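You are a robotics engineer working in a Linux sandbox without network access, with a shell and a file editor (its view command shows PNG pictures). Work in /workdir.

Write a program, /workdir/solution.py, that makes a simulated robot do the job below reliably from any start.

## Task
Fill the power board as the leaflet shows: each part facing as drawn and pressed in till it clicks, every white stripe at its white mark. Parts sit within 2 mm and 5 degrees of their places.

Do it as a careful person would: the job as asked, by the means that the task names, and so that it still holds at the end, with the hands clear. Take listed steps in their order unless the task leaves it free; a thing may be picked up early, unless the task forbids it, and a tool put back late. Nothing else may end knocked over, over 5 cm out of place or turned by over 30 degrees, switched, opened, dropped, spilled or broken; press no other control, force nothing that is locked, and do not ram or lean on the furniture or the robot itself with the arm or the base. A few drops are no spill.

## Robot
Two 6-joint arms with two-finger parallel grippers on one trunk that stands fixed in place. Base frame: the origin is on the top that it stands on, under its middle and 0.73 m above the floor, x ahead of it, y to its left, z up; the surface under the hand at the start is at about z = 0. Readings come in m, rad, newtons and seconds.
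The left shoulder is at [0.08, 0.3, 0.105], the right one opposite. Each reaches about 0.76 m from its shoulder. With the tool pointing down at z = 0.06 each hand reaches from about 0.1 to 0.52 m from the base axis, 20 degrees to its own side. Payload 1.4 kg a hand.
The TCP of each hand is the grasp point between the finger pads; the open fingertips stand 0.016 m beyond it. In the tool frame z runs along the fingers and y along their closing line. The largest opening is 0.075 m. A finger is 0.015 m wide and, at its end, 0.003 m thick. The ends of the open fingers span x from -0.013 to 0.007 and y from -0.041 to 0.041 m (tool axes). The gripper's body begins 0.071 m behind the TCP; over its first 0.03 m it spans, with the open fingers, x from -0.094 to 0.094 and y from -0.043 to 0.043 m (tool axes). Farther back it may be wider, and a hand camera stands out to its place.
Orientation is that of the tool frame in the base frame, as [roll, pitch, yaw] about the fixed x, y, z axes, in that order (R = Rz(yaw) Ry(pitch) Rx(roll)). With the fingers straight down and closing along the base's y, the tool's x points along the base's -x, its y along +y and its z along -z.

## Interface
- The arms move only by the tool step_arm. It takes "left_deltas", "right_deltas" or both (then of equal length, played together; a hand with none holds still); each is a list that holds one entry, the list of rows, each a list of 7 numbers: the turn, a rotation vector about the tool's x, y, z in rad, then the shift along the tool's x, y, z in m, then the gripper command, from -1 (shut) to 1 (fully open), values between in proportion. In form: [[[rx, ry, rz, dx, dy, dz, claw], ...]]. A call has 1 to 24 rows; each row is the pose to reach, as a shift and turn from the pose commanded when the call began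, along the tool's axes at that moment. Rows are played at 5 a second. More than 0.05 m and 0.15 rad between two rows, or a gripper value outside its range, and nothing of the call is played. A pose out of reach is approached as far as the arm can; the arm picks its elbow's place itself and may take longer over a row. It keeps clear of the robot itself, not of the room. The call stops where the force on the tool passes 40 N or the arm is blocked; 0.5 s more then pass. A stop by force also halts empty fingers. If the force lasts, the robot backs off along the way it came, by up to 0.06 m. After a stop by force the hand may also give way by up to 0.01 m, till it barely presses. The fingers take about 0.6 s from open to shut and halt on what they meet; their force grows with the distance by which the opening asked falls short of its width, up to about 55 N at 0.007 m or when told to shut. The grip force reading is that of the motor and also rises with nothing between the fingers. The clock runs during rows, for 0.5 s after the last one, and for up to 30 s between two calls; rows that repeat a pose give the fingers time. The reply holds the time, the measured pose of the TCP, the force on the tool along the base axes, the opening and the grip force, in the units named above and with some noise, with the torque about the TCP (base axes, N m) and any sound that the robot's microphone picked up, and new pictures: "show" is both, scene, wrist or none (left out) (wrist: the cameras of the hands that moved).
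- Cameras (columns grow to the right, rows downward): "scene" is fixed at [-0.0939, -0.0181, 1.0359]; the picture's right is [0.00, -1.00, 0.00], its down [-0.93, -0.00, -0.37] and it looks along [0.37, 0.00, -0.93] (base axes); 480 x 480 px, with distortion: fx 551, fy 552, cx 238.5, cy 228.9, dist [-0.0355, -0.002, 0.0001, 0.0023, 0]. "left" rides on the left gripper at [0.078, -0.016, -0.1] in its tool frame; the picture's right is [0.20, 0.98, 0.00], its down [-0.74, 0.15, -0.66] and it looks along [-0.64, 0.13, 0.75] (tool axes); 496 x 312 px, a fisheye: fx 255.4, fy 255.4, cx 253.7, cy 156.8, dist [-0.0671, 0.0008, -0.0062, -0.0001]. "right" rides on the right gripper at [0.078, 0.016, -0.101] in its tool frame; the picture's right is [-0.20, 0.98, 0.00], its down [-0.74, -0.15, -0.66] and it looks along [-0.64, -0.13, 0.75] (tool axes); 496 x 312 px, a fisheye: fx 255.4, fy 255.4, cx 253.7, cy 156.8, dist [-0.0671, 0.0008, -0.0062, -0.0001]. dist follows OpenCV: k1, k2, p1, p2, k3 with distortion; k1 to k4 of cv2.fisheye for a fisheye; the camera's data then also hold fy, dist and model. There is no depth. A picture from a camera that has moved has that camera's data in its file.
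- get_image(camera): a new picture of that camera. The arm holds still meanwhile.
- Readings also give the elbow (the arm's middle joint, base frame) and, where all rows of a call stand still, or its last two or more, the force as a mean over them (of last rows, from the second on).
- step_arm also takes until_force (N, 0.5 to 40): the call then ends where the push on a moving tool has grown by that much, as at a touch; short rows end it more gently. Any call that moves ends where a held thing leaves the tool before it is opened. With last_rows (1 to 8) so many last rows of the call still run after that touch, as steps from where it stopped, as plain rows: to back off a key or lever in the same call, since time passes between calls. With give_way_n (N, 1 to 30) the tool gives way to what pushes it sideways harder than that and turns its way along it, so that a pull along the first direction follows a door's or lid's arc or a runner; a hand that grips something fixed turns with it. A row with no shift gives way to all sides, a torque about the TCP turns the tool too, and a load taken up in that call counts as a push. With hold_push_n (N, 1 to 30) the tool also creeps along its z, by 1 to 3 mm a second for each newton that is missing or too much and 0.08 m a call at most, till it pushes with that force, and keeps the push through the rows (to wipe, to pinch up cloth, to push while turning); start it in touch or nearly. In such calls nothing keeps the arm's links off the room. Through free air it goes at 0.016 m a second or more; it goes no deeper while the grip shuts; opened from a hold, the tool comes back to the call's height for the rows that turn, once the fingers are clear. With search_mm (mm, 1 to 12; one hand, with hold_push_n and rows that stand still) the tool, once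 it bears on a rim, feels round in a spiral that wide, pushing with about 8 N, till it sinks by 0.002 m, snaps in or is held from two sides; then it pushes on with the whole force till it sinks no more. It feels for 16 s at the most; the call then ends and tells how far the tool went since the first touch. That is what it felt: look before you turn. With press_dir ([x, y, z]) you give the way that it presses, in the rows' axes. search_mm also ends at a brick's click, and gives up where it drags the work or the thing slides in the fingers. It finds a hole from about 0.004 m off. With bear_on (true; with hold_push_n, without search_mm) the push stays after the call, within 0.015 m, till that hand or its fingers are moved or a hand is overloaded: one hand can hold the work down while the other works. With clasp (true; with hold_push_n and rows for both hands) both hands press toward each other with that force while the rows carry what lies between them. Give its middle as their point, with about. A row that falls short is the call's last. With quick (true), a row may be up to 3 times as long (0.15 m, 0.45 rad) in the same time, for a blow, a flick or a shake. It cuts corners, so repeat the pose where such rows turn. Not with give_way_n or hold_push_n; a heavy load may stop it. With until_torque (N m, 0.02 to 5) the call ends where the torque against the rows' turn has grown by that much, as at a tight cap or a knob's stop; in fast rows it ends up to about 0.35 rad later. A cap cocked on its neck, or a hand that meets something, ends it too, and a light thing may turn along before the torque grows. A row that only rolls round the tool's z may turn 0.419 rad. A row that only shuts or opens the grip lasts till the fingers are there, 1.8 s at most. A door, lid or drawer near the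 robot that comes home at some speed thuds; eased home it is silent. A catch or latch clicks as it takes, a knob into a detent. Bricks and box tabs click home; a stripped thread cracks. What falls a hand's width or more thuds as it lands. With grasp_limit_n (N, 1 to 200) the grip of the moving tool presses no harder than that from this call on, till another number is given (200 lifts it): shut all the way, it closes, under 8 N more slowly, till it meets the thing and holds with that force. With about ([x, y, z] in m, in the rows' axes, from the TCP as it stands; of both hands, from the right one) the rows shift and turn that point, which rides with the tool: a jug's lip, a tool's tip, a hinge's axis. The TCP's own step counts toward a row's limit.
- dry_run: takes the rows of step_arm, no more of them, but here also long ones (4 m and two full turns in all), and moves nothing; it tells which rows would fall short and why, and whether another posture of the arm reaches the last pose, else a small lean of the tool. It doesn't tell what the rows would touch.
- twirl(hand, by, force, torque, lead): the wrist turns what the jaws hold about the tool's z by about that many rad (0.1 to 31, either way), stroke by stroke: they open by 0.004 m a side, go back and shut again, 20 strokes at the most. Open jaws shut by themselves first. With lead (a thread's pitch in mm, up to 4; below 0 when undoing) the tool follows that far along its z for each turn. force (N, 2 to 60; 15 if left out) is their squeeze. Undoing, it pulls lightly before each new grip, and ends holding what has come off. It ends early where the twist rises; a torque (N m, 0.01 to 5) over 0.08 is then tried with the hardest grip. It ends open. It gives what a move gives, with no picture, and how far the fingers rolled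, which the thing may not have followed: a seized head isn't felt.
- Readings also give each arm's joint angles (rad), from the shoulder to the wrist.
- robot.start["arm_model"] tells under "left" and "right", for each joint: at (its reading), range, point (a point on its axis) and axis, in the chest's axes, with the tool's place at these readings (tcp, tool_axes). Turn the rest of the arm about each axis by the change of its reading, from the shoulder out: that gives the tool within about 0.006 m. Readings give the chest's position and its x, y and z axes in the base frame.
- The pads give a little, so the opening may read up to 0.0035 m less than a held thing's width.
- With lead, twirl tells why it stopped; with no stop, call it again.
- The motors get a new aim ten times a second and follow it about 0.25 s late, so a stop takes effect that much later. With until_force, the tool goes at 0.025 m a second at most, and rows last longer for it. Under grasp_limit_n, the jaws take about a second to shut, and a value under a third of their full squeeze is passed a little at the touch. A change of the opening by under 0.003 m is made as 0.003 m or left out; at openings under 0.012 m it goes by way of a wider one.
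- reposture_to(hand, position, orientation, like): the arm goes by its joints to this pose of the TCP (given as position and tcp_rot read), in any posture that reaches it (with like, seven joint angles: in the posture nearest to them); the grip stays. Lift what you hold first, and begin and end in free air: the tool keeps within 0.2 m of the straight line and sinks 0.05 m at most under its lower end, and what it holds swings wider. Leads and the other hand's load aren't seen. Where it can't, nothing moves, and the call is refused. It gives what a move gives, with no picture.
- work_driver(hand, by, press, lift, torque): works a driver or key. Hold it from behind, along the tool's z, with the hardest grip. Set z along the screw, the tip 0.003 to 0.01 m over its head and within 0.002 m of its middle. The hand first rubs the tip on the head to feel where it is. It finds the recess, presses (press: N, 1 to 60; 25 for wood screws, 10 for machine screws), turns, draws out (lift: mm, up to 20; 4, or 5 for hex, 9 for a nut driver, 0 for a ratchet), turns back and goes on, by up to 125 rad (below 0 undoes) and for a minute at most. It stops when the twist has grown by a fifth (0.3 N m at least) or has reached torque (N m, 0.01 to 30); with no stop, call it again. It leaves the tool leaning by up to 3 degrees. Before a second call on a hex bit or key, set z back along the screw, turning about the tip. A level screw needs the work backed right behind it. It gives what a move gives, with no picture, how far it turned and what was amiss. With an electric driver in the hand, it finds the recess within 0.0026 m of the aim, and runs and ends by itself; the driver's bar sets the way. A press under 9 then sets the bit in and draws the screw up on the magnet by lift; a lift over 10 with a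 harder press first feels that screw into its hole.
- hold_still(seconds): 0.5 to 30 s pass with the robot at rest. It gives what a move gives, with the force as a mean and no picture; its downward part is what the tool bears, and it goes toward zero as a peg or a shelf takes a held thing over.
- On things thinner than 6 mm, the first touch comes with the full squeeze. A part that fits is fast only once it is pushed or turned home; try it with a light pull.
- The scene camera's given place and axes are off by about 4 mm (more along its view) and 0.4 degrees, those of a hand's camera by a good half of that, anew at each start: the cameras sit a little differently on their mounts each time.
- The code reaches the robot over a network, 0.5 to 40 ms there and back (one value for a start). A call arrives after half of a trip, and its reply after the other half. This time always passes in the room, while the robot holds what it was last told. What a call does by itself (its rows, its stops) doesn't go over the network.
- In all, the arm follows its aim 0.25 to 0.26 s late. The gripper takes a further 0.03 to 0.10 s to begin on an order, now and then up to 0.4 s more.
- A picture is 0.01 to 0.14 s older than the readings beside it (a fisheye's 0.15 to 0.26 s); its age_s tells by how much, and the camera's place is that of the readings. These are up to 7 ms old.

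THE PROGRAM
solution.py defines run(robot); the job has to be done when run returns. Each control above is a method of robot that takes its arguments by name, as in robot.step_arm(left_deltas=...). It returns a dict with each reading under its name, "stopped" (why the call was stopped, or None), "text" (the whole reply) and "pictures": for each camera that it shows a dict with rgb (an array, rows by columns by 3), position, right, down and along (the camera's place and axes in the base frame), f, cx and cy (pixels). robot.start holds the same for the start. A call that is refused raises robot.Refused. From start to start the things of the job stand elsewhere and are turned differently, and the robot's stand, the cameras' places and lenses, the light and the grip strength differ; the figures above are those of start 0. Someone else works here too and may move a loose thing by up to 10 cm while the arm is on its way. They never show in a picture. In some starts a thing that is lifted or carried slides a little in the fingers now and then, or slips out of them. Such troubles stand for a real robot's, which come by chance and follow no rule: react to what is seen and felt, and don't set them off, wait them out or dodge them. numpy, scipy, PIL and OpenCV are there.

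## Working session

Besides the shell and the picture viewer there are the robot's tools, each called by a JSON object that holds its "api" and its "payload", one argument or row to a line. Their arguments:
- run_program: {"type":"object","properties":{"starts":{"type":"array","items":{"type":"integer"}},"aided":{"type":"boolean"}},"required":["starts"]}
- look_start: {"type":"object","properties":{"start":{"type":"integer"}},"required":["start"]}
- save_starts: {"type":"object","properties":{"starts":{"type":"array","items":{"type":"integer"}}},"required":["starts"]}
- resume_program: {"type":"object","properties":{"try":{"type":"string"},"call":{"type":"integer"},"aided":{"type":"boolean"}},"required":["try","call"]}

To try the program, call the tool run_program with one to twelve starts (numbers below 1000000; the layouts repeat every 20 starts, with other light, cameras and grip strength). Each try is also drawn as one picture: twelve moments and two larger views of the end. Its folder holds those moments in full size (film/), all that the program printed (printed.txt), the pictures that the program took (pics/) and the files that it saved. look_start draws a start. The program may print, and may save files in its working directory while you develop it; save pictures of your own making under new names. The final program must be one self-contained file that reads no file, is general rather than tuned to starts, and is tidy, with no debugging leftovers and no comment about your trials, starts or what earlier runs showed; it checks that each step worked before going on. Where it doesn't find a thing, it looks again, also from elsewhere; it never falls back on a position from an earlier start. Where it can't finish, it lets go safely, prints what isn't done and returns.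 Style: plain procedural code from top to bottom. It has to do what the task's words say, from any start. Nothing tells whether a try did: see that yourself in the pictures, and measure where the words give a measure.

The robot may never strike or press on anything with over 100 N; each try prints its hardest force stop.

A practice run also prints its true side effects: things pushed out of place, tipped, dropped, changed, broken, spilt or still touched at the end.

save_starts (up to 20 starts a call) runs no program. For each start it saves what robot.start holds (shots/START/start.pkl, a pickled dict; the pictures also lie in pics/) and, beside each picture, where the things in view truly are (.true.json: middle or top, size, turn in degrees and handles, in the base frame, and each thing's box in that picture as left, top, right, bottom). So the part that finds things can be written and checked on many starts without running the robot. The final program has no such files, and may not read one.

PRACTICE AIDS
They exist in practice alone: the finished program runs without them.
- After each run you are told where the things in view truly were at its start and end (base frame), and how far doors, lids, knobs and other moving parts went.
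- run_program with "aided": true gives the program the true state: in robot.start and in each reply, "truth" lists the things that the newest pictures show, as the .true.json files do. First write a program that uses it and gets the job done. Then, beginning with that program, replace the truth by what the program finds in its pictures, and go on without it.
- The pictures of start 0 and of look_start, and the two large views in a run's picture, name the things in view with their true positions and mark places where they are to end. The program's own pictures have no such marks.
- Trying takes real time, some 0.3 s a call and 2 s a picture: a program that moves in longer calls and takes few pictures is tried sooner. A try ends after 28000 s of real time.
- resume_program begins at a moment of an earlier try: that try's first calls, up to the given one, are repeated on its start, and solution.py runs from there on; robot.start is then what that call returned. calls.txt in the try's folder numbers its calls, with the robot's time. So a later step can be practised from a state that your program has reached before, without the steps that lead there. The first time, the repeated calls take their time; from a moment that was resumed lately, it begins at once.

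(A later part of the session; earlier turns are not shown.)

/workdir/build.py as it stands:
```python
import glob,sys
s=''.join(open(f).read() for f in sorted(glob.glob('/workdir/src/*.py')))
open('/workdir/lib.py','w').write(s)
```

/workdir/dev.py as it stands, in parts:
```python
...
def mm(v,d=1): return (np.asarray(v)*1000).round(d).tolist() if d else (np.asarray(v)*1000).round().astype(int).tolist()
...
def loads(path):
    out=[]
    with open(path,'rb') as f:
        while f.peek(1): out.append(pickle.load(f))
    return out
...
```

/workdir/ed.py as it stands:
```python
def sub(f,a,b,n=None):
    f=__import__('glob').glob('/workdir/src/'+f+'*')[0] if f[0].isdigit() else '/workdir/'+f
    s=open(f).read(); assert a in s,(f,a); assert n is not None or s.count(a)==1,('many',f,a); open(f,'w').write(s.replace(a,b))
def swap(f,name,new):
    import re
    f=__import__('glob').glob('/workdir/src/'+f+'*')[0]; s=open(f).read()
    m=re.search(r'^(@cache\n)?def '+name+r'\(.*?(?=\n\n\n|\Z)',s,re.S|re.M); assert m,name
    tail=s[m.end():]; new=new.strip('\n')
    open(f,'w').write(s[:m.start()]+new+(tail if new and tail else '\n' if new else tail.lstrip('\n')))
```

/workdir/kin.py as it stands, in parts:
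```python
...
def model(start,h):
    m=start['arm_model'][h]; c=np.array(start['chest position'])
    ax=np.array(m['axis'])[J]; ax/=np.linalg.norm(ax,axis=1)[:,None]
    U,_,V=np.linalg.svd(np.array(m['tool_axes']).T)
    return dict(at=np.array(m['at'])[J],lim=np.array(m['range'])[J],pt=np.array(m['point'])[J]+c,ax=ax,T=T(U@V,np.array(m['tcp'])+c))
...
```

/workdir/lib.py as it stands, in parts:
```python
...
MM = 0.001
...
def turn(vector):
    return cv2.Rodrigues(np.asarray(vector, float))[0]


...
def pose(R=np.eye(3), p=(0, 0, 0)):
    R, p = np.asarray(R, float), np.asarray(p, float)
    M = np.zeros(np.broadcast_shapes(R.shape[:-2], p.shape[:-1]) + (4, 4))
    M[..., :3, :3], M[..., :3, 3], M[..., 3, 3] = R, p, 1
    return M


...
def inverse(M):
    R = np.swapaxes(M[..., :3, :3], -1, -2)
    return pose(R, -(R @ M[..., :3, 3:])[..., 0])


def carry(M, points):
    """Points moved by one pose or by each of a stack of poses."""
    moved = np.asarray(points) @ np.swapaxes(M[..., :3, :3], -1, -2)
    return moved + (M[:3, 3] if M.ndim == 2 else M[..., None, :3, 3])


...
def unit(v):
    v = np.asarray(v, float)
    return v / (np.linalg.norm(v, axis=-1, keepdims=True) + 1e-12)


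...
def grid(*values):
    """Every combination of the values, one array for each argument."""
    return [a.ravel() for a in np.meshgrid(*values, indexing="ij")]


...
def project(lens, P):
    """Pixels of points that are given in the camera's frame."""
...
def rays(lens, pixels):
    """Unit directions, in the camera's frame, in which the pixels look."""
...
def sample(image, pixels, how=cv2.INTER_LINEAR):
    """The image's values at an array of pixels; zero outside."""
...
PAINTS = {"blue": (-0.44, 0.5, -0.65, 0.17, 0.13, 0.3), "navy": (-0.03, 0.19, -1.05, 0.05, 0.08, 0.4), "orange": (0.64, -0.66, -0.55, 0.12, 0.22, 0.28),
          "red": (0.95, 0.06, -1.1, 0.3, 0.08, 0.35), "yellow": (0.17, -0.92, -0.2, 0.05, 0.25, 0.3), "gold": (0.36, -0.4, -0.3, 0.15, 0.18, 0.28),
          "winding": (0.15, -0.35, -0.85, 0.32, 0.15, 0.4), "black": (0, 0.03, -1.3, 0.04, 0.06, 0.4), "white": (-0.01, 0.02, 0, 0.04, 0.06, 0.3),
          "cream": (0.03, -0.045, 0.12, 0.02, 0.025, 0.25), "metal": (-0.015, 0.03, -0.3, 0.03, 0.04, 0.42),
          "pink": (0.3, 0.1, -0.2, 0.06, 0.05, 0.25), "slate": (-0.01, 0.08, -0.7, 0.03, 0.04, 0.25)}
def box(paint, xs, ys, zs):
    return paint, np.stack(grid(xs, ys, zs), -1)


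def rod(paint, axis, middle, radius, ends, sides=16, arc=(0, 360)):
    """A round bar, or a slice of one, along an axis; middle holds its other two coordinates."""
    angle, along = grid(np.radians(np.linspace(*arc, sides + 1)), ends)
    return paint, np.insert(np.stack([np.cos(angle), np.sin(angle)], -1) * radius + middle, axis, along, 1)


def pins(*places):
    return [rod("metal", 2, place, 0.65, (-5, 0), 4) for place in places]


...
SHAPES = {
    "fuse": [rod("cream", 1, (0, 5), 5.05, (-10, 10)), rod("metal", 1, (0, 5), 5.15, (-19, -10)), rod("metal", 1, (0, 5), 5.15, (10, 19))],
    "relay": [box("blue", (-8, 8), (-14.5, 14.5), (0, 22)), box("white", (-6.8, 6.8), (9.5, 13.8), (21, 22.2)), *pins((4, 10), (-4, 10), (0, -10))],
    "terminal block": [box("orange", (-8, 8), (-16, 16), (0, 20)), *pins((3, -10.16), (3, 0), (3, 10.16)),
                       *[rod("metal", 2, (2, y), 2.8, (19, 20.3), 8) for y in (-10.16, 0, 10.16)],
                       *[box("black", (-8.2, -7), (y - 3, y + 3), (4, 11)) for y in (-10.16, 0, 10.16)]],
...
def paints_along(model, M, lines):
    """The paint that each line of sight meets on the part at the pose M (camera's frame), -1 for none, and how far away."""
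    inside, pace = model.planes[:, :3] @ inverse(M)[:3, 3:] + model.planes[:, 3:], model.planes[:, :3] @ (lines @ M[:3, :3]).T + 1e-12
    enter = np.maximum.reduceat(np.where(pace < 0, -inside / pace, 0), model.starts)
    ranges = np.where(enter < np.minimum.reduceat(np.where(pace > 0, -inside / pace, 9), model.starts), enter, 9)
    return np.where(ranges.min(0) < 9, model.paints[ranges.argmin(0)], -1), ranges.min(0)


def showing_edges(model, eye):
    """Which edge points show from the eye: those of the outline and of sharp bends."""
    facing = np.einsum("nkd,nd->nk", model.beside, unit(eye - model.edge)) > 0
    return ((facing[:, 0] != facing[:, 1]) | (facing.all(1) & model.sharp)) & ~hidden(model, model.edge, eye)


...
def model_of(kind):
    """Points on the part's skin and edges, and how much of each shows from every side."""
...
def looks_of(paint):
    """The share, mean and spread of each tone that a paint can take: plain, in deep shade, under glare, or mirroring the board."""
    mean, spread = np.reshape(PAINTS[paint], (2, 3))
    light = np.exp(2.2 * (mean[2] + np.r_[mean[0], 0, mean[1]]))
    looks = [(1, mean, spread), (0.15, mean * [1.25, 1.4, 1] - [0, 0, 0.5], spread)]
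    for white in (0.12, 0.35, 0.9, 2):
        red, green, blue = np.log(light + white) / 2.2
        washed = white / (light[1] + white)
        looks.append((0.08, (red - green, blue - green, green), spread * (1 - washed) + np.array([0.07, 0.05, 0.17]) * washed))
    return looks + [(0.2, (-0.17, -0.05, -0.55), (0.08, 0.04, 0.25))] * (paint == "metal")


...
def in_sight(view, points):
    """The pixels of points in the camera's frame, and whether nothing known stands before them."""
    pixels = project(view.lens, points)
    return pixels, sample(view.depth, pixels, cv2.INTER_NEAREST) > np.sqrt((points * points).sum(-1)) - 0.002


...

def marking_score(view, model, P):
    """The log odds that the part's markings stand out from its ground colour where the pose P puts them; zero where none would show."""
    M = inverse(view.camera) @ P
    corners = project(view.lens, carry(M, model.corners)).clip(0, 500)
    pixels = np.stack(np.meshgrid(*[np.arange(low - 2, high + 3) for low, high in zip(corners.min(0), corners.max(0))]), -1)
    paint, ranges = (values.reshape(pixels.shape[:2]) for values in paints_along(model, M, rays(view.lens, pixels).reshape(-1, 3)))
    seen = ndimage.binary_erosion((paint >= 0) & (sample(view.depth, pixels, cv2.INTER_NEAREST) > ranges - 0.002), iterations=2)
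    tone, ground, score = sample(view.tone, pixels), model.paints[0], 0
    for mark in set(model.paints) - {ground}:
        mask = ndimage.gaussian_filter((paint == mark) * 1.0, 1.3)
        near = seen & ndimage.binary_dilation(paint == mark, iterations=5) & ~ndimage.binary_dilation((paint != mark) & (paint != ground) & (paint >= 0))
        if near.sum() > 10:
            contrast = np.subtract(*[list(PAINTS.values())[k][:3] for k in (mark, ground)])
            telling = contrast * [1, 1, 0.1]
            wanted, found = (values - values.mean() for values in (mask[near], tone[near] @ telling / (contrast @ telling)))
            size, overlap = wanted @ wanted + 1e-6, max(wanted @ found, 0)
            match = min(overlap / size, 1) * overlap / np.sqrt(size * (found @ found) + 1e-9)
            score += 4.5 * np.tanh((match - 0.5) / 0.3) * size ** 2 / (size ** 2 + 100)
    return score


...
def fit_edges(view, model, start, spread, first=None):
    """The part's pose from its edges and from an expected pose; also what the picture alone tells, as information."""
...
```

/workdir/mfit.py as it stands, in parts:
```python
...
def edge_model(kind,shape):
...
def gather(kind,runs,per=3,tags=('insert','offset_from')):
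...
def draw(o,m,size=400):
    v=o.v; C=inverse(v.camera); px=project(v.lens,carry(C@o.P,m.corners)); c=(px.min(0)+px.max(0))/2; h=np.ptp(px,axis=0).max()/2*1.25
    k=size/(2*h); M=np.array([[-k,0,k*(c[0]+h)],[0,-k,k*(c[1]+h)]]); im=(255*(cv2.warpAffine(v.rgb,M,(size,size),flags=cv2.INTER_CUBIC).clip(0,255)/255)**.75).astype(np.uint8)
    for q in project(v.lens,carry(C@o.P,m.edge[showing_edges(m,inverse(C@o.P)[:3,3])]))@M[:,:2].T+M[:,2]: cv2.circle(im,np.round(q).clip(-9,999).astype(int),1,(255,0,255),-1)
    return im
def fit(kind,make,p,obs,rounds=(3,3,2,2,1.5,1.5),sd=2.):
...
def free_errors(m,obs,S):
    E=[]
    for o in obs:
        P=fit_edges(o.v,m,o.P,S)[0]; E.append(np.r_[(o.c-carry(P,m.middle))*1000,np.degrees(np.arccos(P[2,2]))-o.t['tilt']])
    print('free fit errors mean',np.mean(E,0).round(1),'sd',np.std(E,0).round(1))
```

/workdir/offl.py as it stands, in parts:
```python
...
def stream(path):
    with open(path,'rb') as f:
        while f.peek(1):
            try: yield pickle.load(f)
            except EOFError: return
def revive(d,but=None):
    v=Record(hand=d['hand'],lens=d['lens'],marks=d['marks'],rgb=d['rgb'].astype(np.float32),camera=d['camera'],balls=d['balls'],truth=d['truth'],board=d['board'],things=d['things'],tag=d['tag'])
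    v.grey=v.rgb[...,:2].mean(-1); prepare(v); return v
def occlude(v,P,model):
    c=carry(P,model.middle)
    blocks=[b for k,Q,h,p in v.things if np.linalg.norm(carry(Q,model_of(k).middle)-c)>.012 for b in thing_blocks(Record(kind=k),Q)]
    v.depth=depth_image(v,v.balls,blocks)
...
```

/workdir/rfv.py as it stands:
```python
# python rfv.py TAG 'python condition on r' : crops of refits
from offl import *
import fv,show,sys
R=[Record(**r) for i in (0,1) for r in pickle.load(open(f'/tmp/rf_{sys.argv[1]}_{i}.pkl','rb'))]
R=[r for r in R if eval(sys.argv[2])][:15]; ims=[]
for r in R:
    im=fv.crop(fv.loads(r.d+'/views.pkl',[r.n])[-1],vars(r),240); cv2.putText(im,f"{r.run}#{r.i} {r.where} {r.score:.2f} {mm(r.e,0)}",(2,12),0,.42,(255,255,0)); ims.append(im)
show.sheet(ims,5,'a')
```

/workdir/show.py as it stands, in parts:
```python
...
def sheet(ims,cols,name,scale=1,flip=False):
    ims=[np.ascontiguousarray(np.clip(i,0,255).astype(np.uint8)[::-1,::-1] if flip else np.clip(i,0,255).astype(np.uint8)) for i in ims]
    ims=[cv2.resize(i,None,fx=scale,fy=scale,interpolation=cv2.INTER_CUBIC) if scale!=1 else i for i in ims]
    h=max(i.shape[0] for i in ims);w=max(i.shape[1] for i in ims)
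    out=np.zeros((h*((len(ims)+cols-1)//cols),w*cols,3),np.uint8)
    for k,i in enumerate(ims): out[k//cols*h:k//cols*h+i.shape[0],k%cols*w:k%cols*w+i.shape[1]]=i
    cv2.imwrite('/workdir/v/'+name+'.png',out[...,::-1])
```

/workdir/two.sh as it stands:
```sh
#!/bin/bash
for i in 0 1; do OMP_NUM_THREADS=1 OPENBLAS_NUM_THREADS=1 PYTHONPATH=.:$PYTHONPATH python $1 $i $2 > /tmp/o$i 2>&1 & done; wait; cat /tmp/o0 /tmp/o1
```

View /workdir/v/a.png

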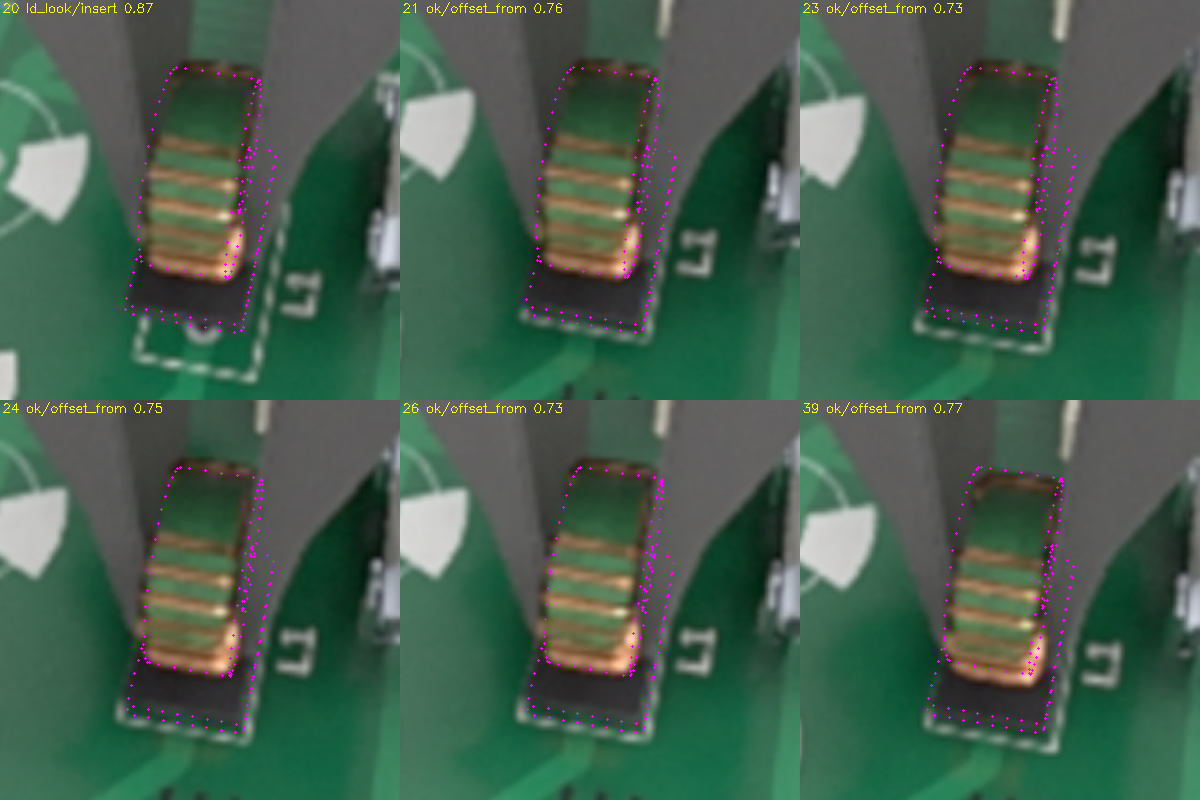

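```bash
cd /workdir
cat > /tmp/e.py <<'E'
from ed import *
sub('15','''(0.15, mean * [1.25, 1.4, 1] - [0, 0, 0.5], spread)]''','''(0.15, mean * [1.25, 1.4, 1] - [0, 0, 0.5], spread), (0.1, mean * [0.9, 0.8, 1] - [0, 0, 1], spread)]''')
swap('15','marking_score','''
def marking_matches(view, model, P):
    """For each of the part's markings that would show at the pose P: how well it stands out there (0 to 1), and how much that counts."""
    M = inverse(view.camera) @ P
    corners = project(view.lens, carry(M, model.corners)).clip(0, 500)
    pixels = np.stack(np.meshgrid(*[np.arange(low - 2, high + 3) for low, high in zip(corners.min(0), corners.max(0))]), -1)
    paint, ranges = (values.reshape(pixels.shape[:2]) for values in paints_along(model, M, rays(view.lens, pixels).reshape(-1, 3)))
    seen = ndimage.binary_erosion((paint >= 0) & (sample(view.depth, pixels, cv2.INTER_NEAREST) > ranges - 0.002), iterations=2)
    tone, ground = sample(view.tone, pixels), model.paints[0]
    for mark in set(model.paints) - {ground}:
        mask = ndimage.gaussian_filter((paint == mark) * 1.0, 1.3)
        near = seen & ndimage.binary_dilation(paint == mark, iterations=5) & ~ndimage.binary_dilation((paint != mark) & (paint != ground) & (paint >= 0))
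        if near.sum() > 10:
            contrast = np.subtract(*[list(PAINTS.values())[k][:3] for k in (mark, ground)])
            telling = contrast * [1, 1, 0.1]
            wanted, found = (values - values.mean() for values in (mask[near], tone[near] @ telling / (contrast @ telling)))
            size, overlap = wanted @ wanted + 1e-6, max(wanted @ found, 0)
            yield min(overlap / size, 1) * overlap / np.sqrt(size * (found @ found) + 1e-9), size ** 2 / (size ** 2 + 100)


def marking_score(view, model, P):
    """The log odds that the part's markings stand out from its ground colour where the pose P puts them; zero where none would show."""
    return sum(4.5 * np.tanh((match - 0.5) / 0.3) * weight for match, weight in marking_matches(view, model, P))
''')
E
PYTHONPATH=. python /tmp/e.py; python build.py
cat > /tmp/spin.py <<'E'
from offl import *
import glob,sys
m=model_of('capacitor')
def ring_profile(v,P):
    """brightness round the can, on the tab and down the stripe"""
    a=np.radians(np.arange(-60,60.1,1)); M=inverse(v.camera)@P; eye=inverse(M)[:3,3]; out=[]
    for rs,zs in(([14.6,15.4,16.2],[50.4]),([17.6],np.arange(6,48,5))):
        r,z=grid(rs,zs); pts=np.stack([-r[:,None]*np.cos(a),-r[:,None]*np.sin(a),z[:,None]+0*a],-1)*MM
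        px,seen=in_sight(v,carry(M,pts.reshape(-1,3))); n=unit(pts.reshape(-1,3)*[1,1,0]) if len(rs)==1 else np.tile(Z,(len(px),1))
        seen=(seen&((unit(eye-pts.reshape(-1,3))*n).sum(1)>.25)).reshape(len(r),-1); val=sample(v.tone,px)[:,2].reshape(len(r),-1)
        out.append((np.diff(val,axis=1)*seen[:,1:]*seen[:,:-1]).mean(0))
    return out
R=[]
for d in sorted(glob.glob('runs/019_start*'))[int(sys.argv[1])::2]:
    F={f['n']:(i,f) for i,f in enumerate(loads(d+'/fits.pkl')) if f['kind']=='capacitor' and ('insert' in f['tag'] or 'offset' in f['tag'])}
    for n,vd in enumerate(stream(d+'/views.pkl')):
        if n in F and vd['marks']>10:
            i,f=F[n]; v=revive(vd); P=f['P']; occlude(v,P,m); c=carry(P,m.middle)
            t=min((t for t in vd['truth'] if 'capac' in t['name']),key=lambda t:np.linalg.norm(t['centre']-c))
            h=lambda P:np.degrees(np.arctan2(*(inverse(vd['board'])@P)[[1,0],0]))-90
            A=np.arange(-14,14.1,2); s=np.array([sum(a*w for a,w in marking_matches(v,m,P@pose(turn(np.radians(x)*Z)))) for x in A]); w=np.exp((s-s.max())/.01); dm=w@A/w.sum()
            g=ring_profile(v,P); ang=np.arange(-59.5,60); B=np.arange(-15,15.1,.5)
            sc=[np.array([gg@(np.exp(-.5*((ang-b+hw)/2)**2)-np.exp(-.5*((ang-b-hw)/2)**2)) for b in B]) for gg,hw in zip(g,(25,23.3))]
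            print(d[-2:],i,f"fit {h(P)-t['yaw']:5.1f} mark {h(P)+dm-t['yaw']:5.1f} tab {h(P)+B[sc[0].argmax()]-t['yaw']:5.1f} ({sc[0].max():.2f}) stripe {h(P)+B[sc[1].argmax()]-t['yaw']:5.1f} ({sc[1].max():.2f})")
E
./two.sh /tmp/spin.py | awk 'NR%2==1' | head -50
```

```text
t0 97 fit  -1.2 mark  -1.3 tab  -2.2 (1.28) stripe  -1.2 (1.95)
t0 99 fit  -1.0 mark  -1.3 tab  -2.5 (1.29) stripe  -1.0 (1.93)
t0 132 fit   1.4 mark   2.7 tab   2.9 (1.47) stripe  -1.6 (0.15)
t0 134 fit   1.8 mark   3.6 tab   3.3 (1.51) stripe  -1.2 (0.13)
26 47 fit   1.5 mark  -0.1 tab   3.0 (0.80) stripe   0.0 (0.93)
26 49 fit   1.3 mark  -0.3 tab   2.3 (0.78) stripe  -0.2 (0.96)
26 51 fit   1.4 mark  -0.1 tab   2.9 (0.78) stripe  -0.1 (0.94)
26 53 fit   1.7 mark  -0.1 tab   3.2 (0.87) stripe   0.2 (0.95)
t4 105 fit  -0.5 mark   1.1 tab   2.0 (2.32) stripe   0.5 (2.13)
t4 107 fit  -0.1 mark   0.7 tab   1.9 (2.36) stripe   0.9 (2.08)
t4 116 fit  -1.2 mark  -0.8 tab   3.3 (0.14) stripe   0.3 (0.88)
t4 118 fit  -0.8 mark  -0.3 tab   0.7 (0.18) stripe   0.7 (0.87)
t4 120 fit   0.4 mark   0.7 tab  -2.1 (0.21) stripe   1.4 (0.90)
t5 57 fit  -1.0 mark  -1.3 tab  -2.5 (1.42) stripe  -1.0 (2.04)
t5 59 fit  -0.1 mark  -0.4 tab  -1.6 (1.45) stripe  -0.1 (2.01)
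t5 61 fit  -0.5 mark  -0.8 tab  -2.0 (1.41) stripe  -0.5 (2.01)
t5 79 fit   4.8 mark   2.5 tab   3.3 (1.79) stripe -10.2 (0.00)
t5 81 fit   5.6 mark   3.1 tab   3.6 (1.78) stripe  -9.4 (0.00)
t5 83 fit  -1.3 mark   1.1 tab   2.7 (1.92) stripe -16.3 (0.01)
t5 85 fit  -1.6 mark   1.0 tab   1.9 (1.85) stripe  13.4 (-0.00)
t5 87 fit  -2.1 mark   1.8 tab   2.9 (1.93) stripe -17.1 (0.01)
t5 89 fit   4.5 mark   2.3 tab   3.0 (1.94) stripe -10.5 (0.00)
t5 91 fit   6.3 mark   3.8 tab   3.8 (1.86) stripe  21.3 (-0.00)
t5 93 fit   6.3 mark   2.6 tab   3.3 (1.89) stripe  -8.7 (0.00)
t5 95 fit   6.0 mark   3.4 tab   3.5 (1.84) stripe  -9.0 (0.00)
t5 97 fit   6.8 mark   3.8 tab   4.3 (1.79) stripe  -8.2 (0.00)
t5 99 fit   6.9 mark   3.7 tab   3.9 (1.83) stripe  -8.1 (0.00)
t5 101 fit   5.0 mark   3.0 tab   3.5 (1.86) stripe -10.0 (0.00)
t5 103 fit   3.9 mark   3.1 tab   3.4 (1.80) stripe -11.1 (0.00)
21 54 fit   0.6 mark  -1.2 tab  -1.9 (1.73) stripe  -0.9 (1.24)
21 56 fit   1.2 mark  -0.6 tab  -1.8 (1.64) stripe  -0.3 (1.20)
21 58 fit   2.3 mark   0.3 tab  -0.7 (1.68) stripe   0.8 (1.14)
27 75 fit  -0.2 mark  -0.6 tab  -2.2 (2.24) stripe  -0.2 (2.36)
27 77 fit   1.0 mark   0.4 tab  -1.0 (2.30) stripe   1.0 (2.31)
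27 79 fit   0.8 mark   0.2 tab  -1.7 (2.29) stripe   0.8 (2.24)
48 72 fit   0.8 mark   0.8 tab   2.3 (1.86) stripe   1.3 (1.76)
48 74 fit  -1.8 mark  -1.6 tab   0.2 (1.85) stripe  -1.3 (1.50)
50 89 fit  -0.9 mark  -0.8 tab  -0.9 (1.29) stripe  -0.4 (2.07)
```

```bash
cd /workdir && cat > /tmp/tab.py <<'E'
from offl import *
import fv,show
m=model_of('capacitor'); ims=[]
for run,i in (('5',81),('5',93),('0',134),('0',97),('26',49),('4',105),('21',54),('27',77)):
    d='runs/019_start'+run; f=loads(d+'/fits.pkl')[i]; vd=fv.loads(d+'/views.pkl',[f['n']])[-1]; P=f['P']; c=carry(P,m.middle)
    t=min((t for t in vd['truth'] if 'capac' in t['name']),key=lambda t:np.linalg.norm(t['centre']-c))
    h=np.degrees(np.arctan2(*(inverse(vd['board'])@P)[[1,0],0]))-90; P=P@pose(turn(np.radians(t['yaw']-h)*Z))
    M=inverse(vd['camera'])@P; c=project(vd['lens'],carry(M,np.array([-12,0,49])*MM)); H=24; k=300/2/H; A=np.array([[-k,0,k*(c[0]+H)],[0,-k,k*(c[1]+H)]])
    im=(255*(cv2.warpAffine(vd['rgb'],A,(300,300),flags=cv2.INTER_CUBIC)/255)**.75).astype(np.uint8)
    pts=SHAPES['capacitor'][3][1]; pts=pts[pts[:,2]>50]
    for q in project(vd['lens'],carry(M,pts*MM))@A[:,:2].T+A[:,2]: cv2.circle(im,np.round(q).astype(int),2,(255,0,0),-1)
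    for q in project(vd['lens'],carry(M,(pts+[0,0,1.5])*MM))@A[:,:2].T+A[:,2]: cv2.circle(im,np.round(q).astype(int),2,(0,255,255),-1)
    for q in project(vd['lens'],carry(M,m.edge[showing_edges(m,inverse(M)[:3,3])]))@A[:,:2].T+A[:,2]: cv2.circle(im,np.round(q).astype(int),1,(255,0,255),-1)
    ims.append(im); print(t['yaw'],end=' ')
show.sheet(ims,4,'a')
E
PYTHONPATH=.:$PYTHONPATH python /tmp/tab.py
```

```text
-95.0 -95.0 -92.0 -89.0 -91.0 -88.0 -91.0 -90.0 
```

View /workdir/v/a.png

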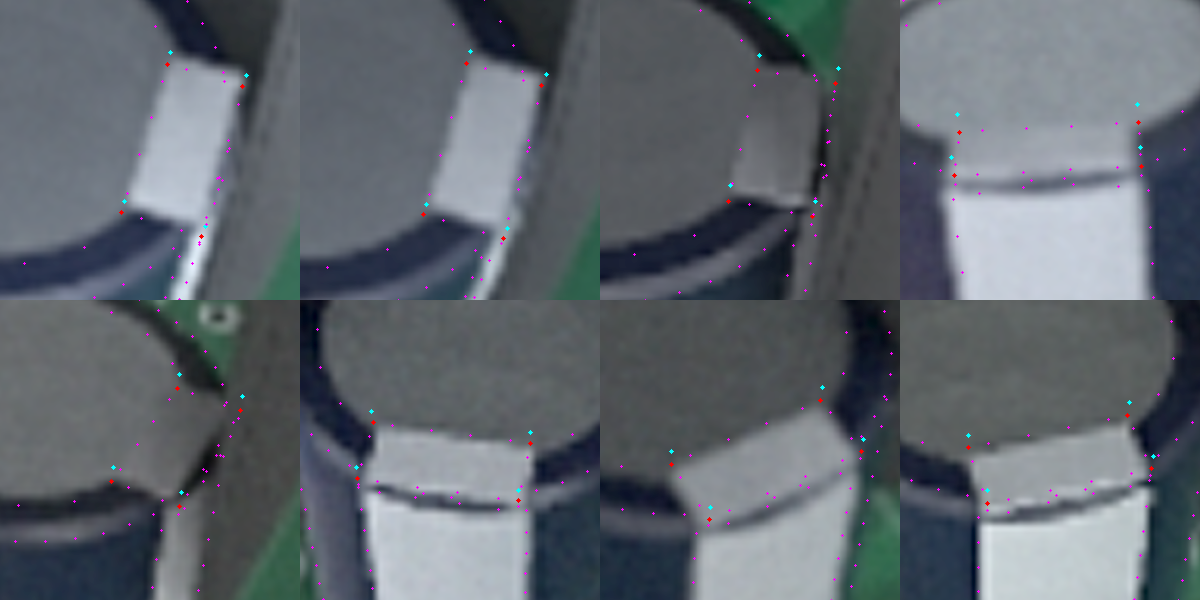

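```bash
cd /workdir && cat > /tmp/mc.py <<'E'
from mfit import *
def make(r,zc,rt,rd,zd,hw,x0,x1,zt,ha,zs,z0):
    body=('navy',np.concatenate([rod('navy',2,(0,0),r,(z0,zc),24)[1],rod('navy',2,(0,0),rt,(49.99,50),24)[1][1::2]]))
    return [body,rod("white",2,(0,0),r+.15,(1.5,zs),4,(180-ha,180+ha)),rod("metal",2,(0,0),rd,(49,zd),20),box("white",(x0,x1),(-hw,hw),(49,zt))]
obs=gather('capacitor',sorted(glob.glob('runs/019_start*')),per=40,tags=('insert','hand_over')); print(len(obs))
p,m=fit('capacitor',make,[17.5,48.8,16.3,13.9,50.3,6.7,-16.2,-11.3,50.6,23.3,48.8,0],obs,sd=.7)
free_errors(m,obs,np.diag([.03,.03,.05,.002,.002,.002])**2)
show.sheet([draw(o,m) for o in obs[2::max(len(obs)//6,1)][:6]],3,'a')
E
PYTHONPATH=.:$PYTHONPATH python /tmp/mc.py
```

```text
44
3 [ 17.4  50.8  18.8  13.9  51.8   6.6 -16.2 -11.3  51.6  23.3  49.9   2. ] 0.56
3 [ 17.2  51.7  18.7  14.1  52.    6.6 -16.7 -11.3  51.5  23.3  48.8   2.1] 0.6
2 [ 17.1  52.4  18.6  14.   52.8   6.6 -16.6 -11.3  52.1  23.6  48.8   2.5] 0.38
2 [ 17.1  53.1  18.6  14.   53.5   6.7 -16.5 -11.3  52.8  23.7  48.8   3. ] 0.36
1.5 [ 17.   53.9  18.5  14.   54.3   6.7 -16.4 -11.3  53.4  23.8  48.8   3.8] 0.31
1.5 [ 17.   54.6  18.5  13.9  54.9   6.8 -16.3 -11.3  53.9  23.8  48.8   4.5] 0.31
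sd [0.02 0.09 0.03 0.02 0.09 0.1  0.1  0.7  0.19 0.15 0.7  0.1 ]
free fit errors mean [-0.4  0.2 -0.8 -0.1] sd [0.7 0.8 0.9 0.8]
```

View /workdir/v/a.png

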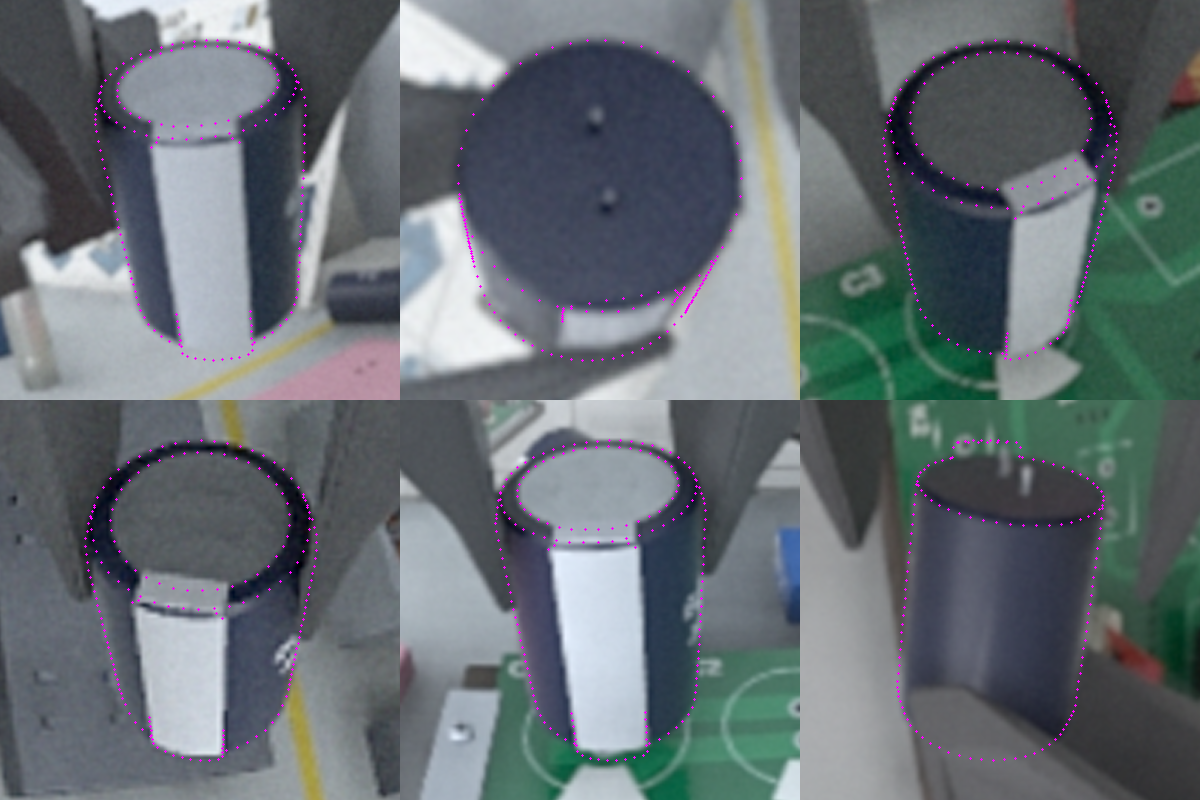

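```bash
cd /workdir && cat > /tmp/mc.py <<'E'
from mfit import *
def make(r,c,rd,zd,hw,x0,zt,ha):
    body=('navy',np.concatenate([rod('navy',2,(0,0),r,(0,50-c),24)[1],rod('navy',2,(0,0),r-c,(49.99,50),24)[1][1::2]]))
    return [body,rod("white",2,(0,0),r+.15,(.5,48.8),4,(180-ha,180+ha)),rod("metal",2,(0,0),rd,(49,zd),20),box("white",(x0,-11.4),(-hw,hw),(49,zt))]
obs=gather('capacitor',sorted(glob.glob('runs/019_start*')),per=40,tags=('insert','hand_over')); print(len(obs))
S=np.diag([.03,.03,.05,.002,.002,.002])**2
free_errors(model_of('capacitor'),obs,S)
p,m=fit('capacitor',make,[17.5,1.2,13.9,50.2,6.7,-16.2,50.4,23.5],obs,rounds=(2,2,1.5,1.5,1.5),sd=.3)
free_errors(m,obs,S)
show.sheet([draw(o,m) for o in obs[2::max(len(obs)//6,1)][:6]],3,'a')
E
PYTHONPATH=.:$PYTHONPATH python /tmp/mc.py
```

```text
44
free fit errors mean [-0.6 -0.2  0.2 -0.2] sd [0.8 1.1 1.3 1.3]
2 [ 17.4   0.   13.9  50.8   6.6 -16.3  50.7  23.5] 0.44
2 [ 17.4  -0.3  14.   51.    6.6 -16.4  50.6  23.5] 0.38
1.5 [ 17.2  -0.5  14.   51.3   6.6 -16.4  50.7  23.6] 0.31
1.5 [ 17.1  -0.7  14.   51.5   6.6 -16.5  50.7  23.8] 0.3
1.5 [ 17.1  -0.8  14.   51.5   6.6 -16.6  50.7  23.9] 0.3
sd [0.03 0.04 0.03 0.06 0.04 0.06 0.1  0.11]
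free fit errors mean [-0.7  0.2 -0.8 -0.1] sd [1.1 1.6 1.3 1.2]
```

```bash
cd /workdir && cat > /tmp/mc.py <<'E'
from mfit import *
def make(r,c,rd,zd,hw,x0,zt,ha):
    body=('navy',np.concatenate([rod('navy',2,(0,0),r,(0,50-c),24)[1],rod('navy',2,(0,0),r-c,(49.99,50),24)[1][1::2]]))
    return [body,rod("white",2,(0,0),r+.15,(.5,48.8),4,(180-ha,180+ha)),rod("metal",2,(0,0),rd,(49,zd),20),box("white",(x0,-11.4),(-hw,hw),(49,zt)),*pins((5,0),(-5,0))]
obs=gather('capacitor',sorted(glob.glob('runs/019_start*')),per=8,tags=('insert','offset')); print(len(obs))
S=np.diag([.03,.03,.08,.002,.002,.002])**2
def test(name,m):
    E=[]
    for o in obs:
        P=fit_edges(o.v,m,o.P,S)[0]; P=fit_edges(o.v,m,P,S)[0]; e=(o.c-carry(P,np.array([0,0,.0228])))*1000; ray=unit(o.c-o.v.camera[:3,3]); h=np.degrees(np.arctan2(*(inverse(o.v.raw['board'])@P)[[1,0],0]))-90
        side=np.sign(P[:3,1]@ray)*(abs(P[:3,1]@ray)>.4)
        E.append([e@unit(ray*[1,1,0]),e[2],np.degrees(np.arccos(P[2,2]))-o.t['tilt'],h-o.t['yaw'],(h-o.t['yaw'])*side])
    print(name,np.mean(E,0).round(1),np.std(E,0).round(1))
test('old',model_of('capacitor'))
for p in ([17.5,0.01,14,50.2,6.7,-16.3,50.4,23.5],[17.5,1,14,50.2,6.7,-16.3,50.4,23.5],[17.4,1,14,50.4,6.7,-16.3,50.6,23.5],[17.5,1,14,50.6,6.7,-16.3,50.8,23.5],[17.5,.6,14,50.2,6.7,-16.3,50.8,23.5],[17.5,1.3,14,50.2,6.9,-16.3,50.4,23.5]):
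    test(p,edge_model('capacitor',make(*p)))
E
PYTHONPATH=.:$PYTHONPATH python /tmp/mc.py
```

```text
40
old [-0.7 -0.  -0.1  0.4 -0.4] [0.6 0.9 0.5 1.1 0.9]
[17.5, 0.01, 14, 50.2, 6.7, -16.3, 50.4, 23.5] [-1.1  0.3  0.   0.2 -0.1] [0.6 1.  0.6 0.7 0.5]
[17.5, 1, 14, 50.2, 6.7, -16.3, 50.4, 23.5] [-0.7 -0.6  0.   0.1 -0. ] [0.6 0.8 0.4 0.6 0.4]
[17.4, 1, 14, 50.4, 6.7, -16.3, 50.6, 23.5] [-0.4 -0.8  0.1  0.1 -0. ] [0.7 0.9 0.5 0.7 0.5]
[17.5, 1, 14, 50.6, 6.7, -16.3, 50.8, 23.5] [-0.8 -0.3  0.   0.1 -0. ] [0.7 0.9 0.5 0.7 0.4]
[17.5, 0.6, 14, 50.2, 6.7, -16.3, 50.8, 23.5] [-0.8 -0.3  0.1  0.2 -0.1] [0.6 0.8 0.5 0.8 0.7]
[17.5, 1.3, 14, 50.2, 6.9, -16.3, 50.4, 23.5] [-0.5 -0.8  0.   0.2 -0.1] [0.5 0.8 0.4 0.7 0.4]
```

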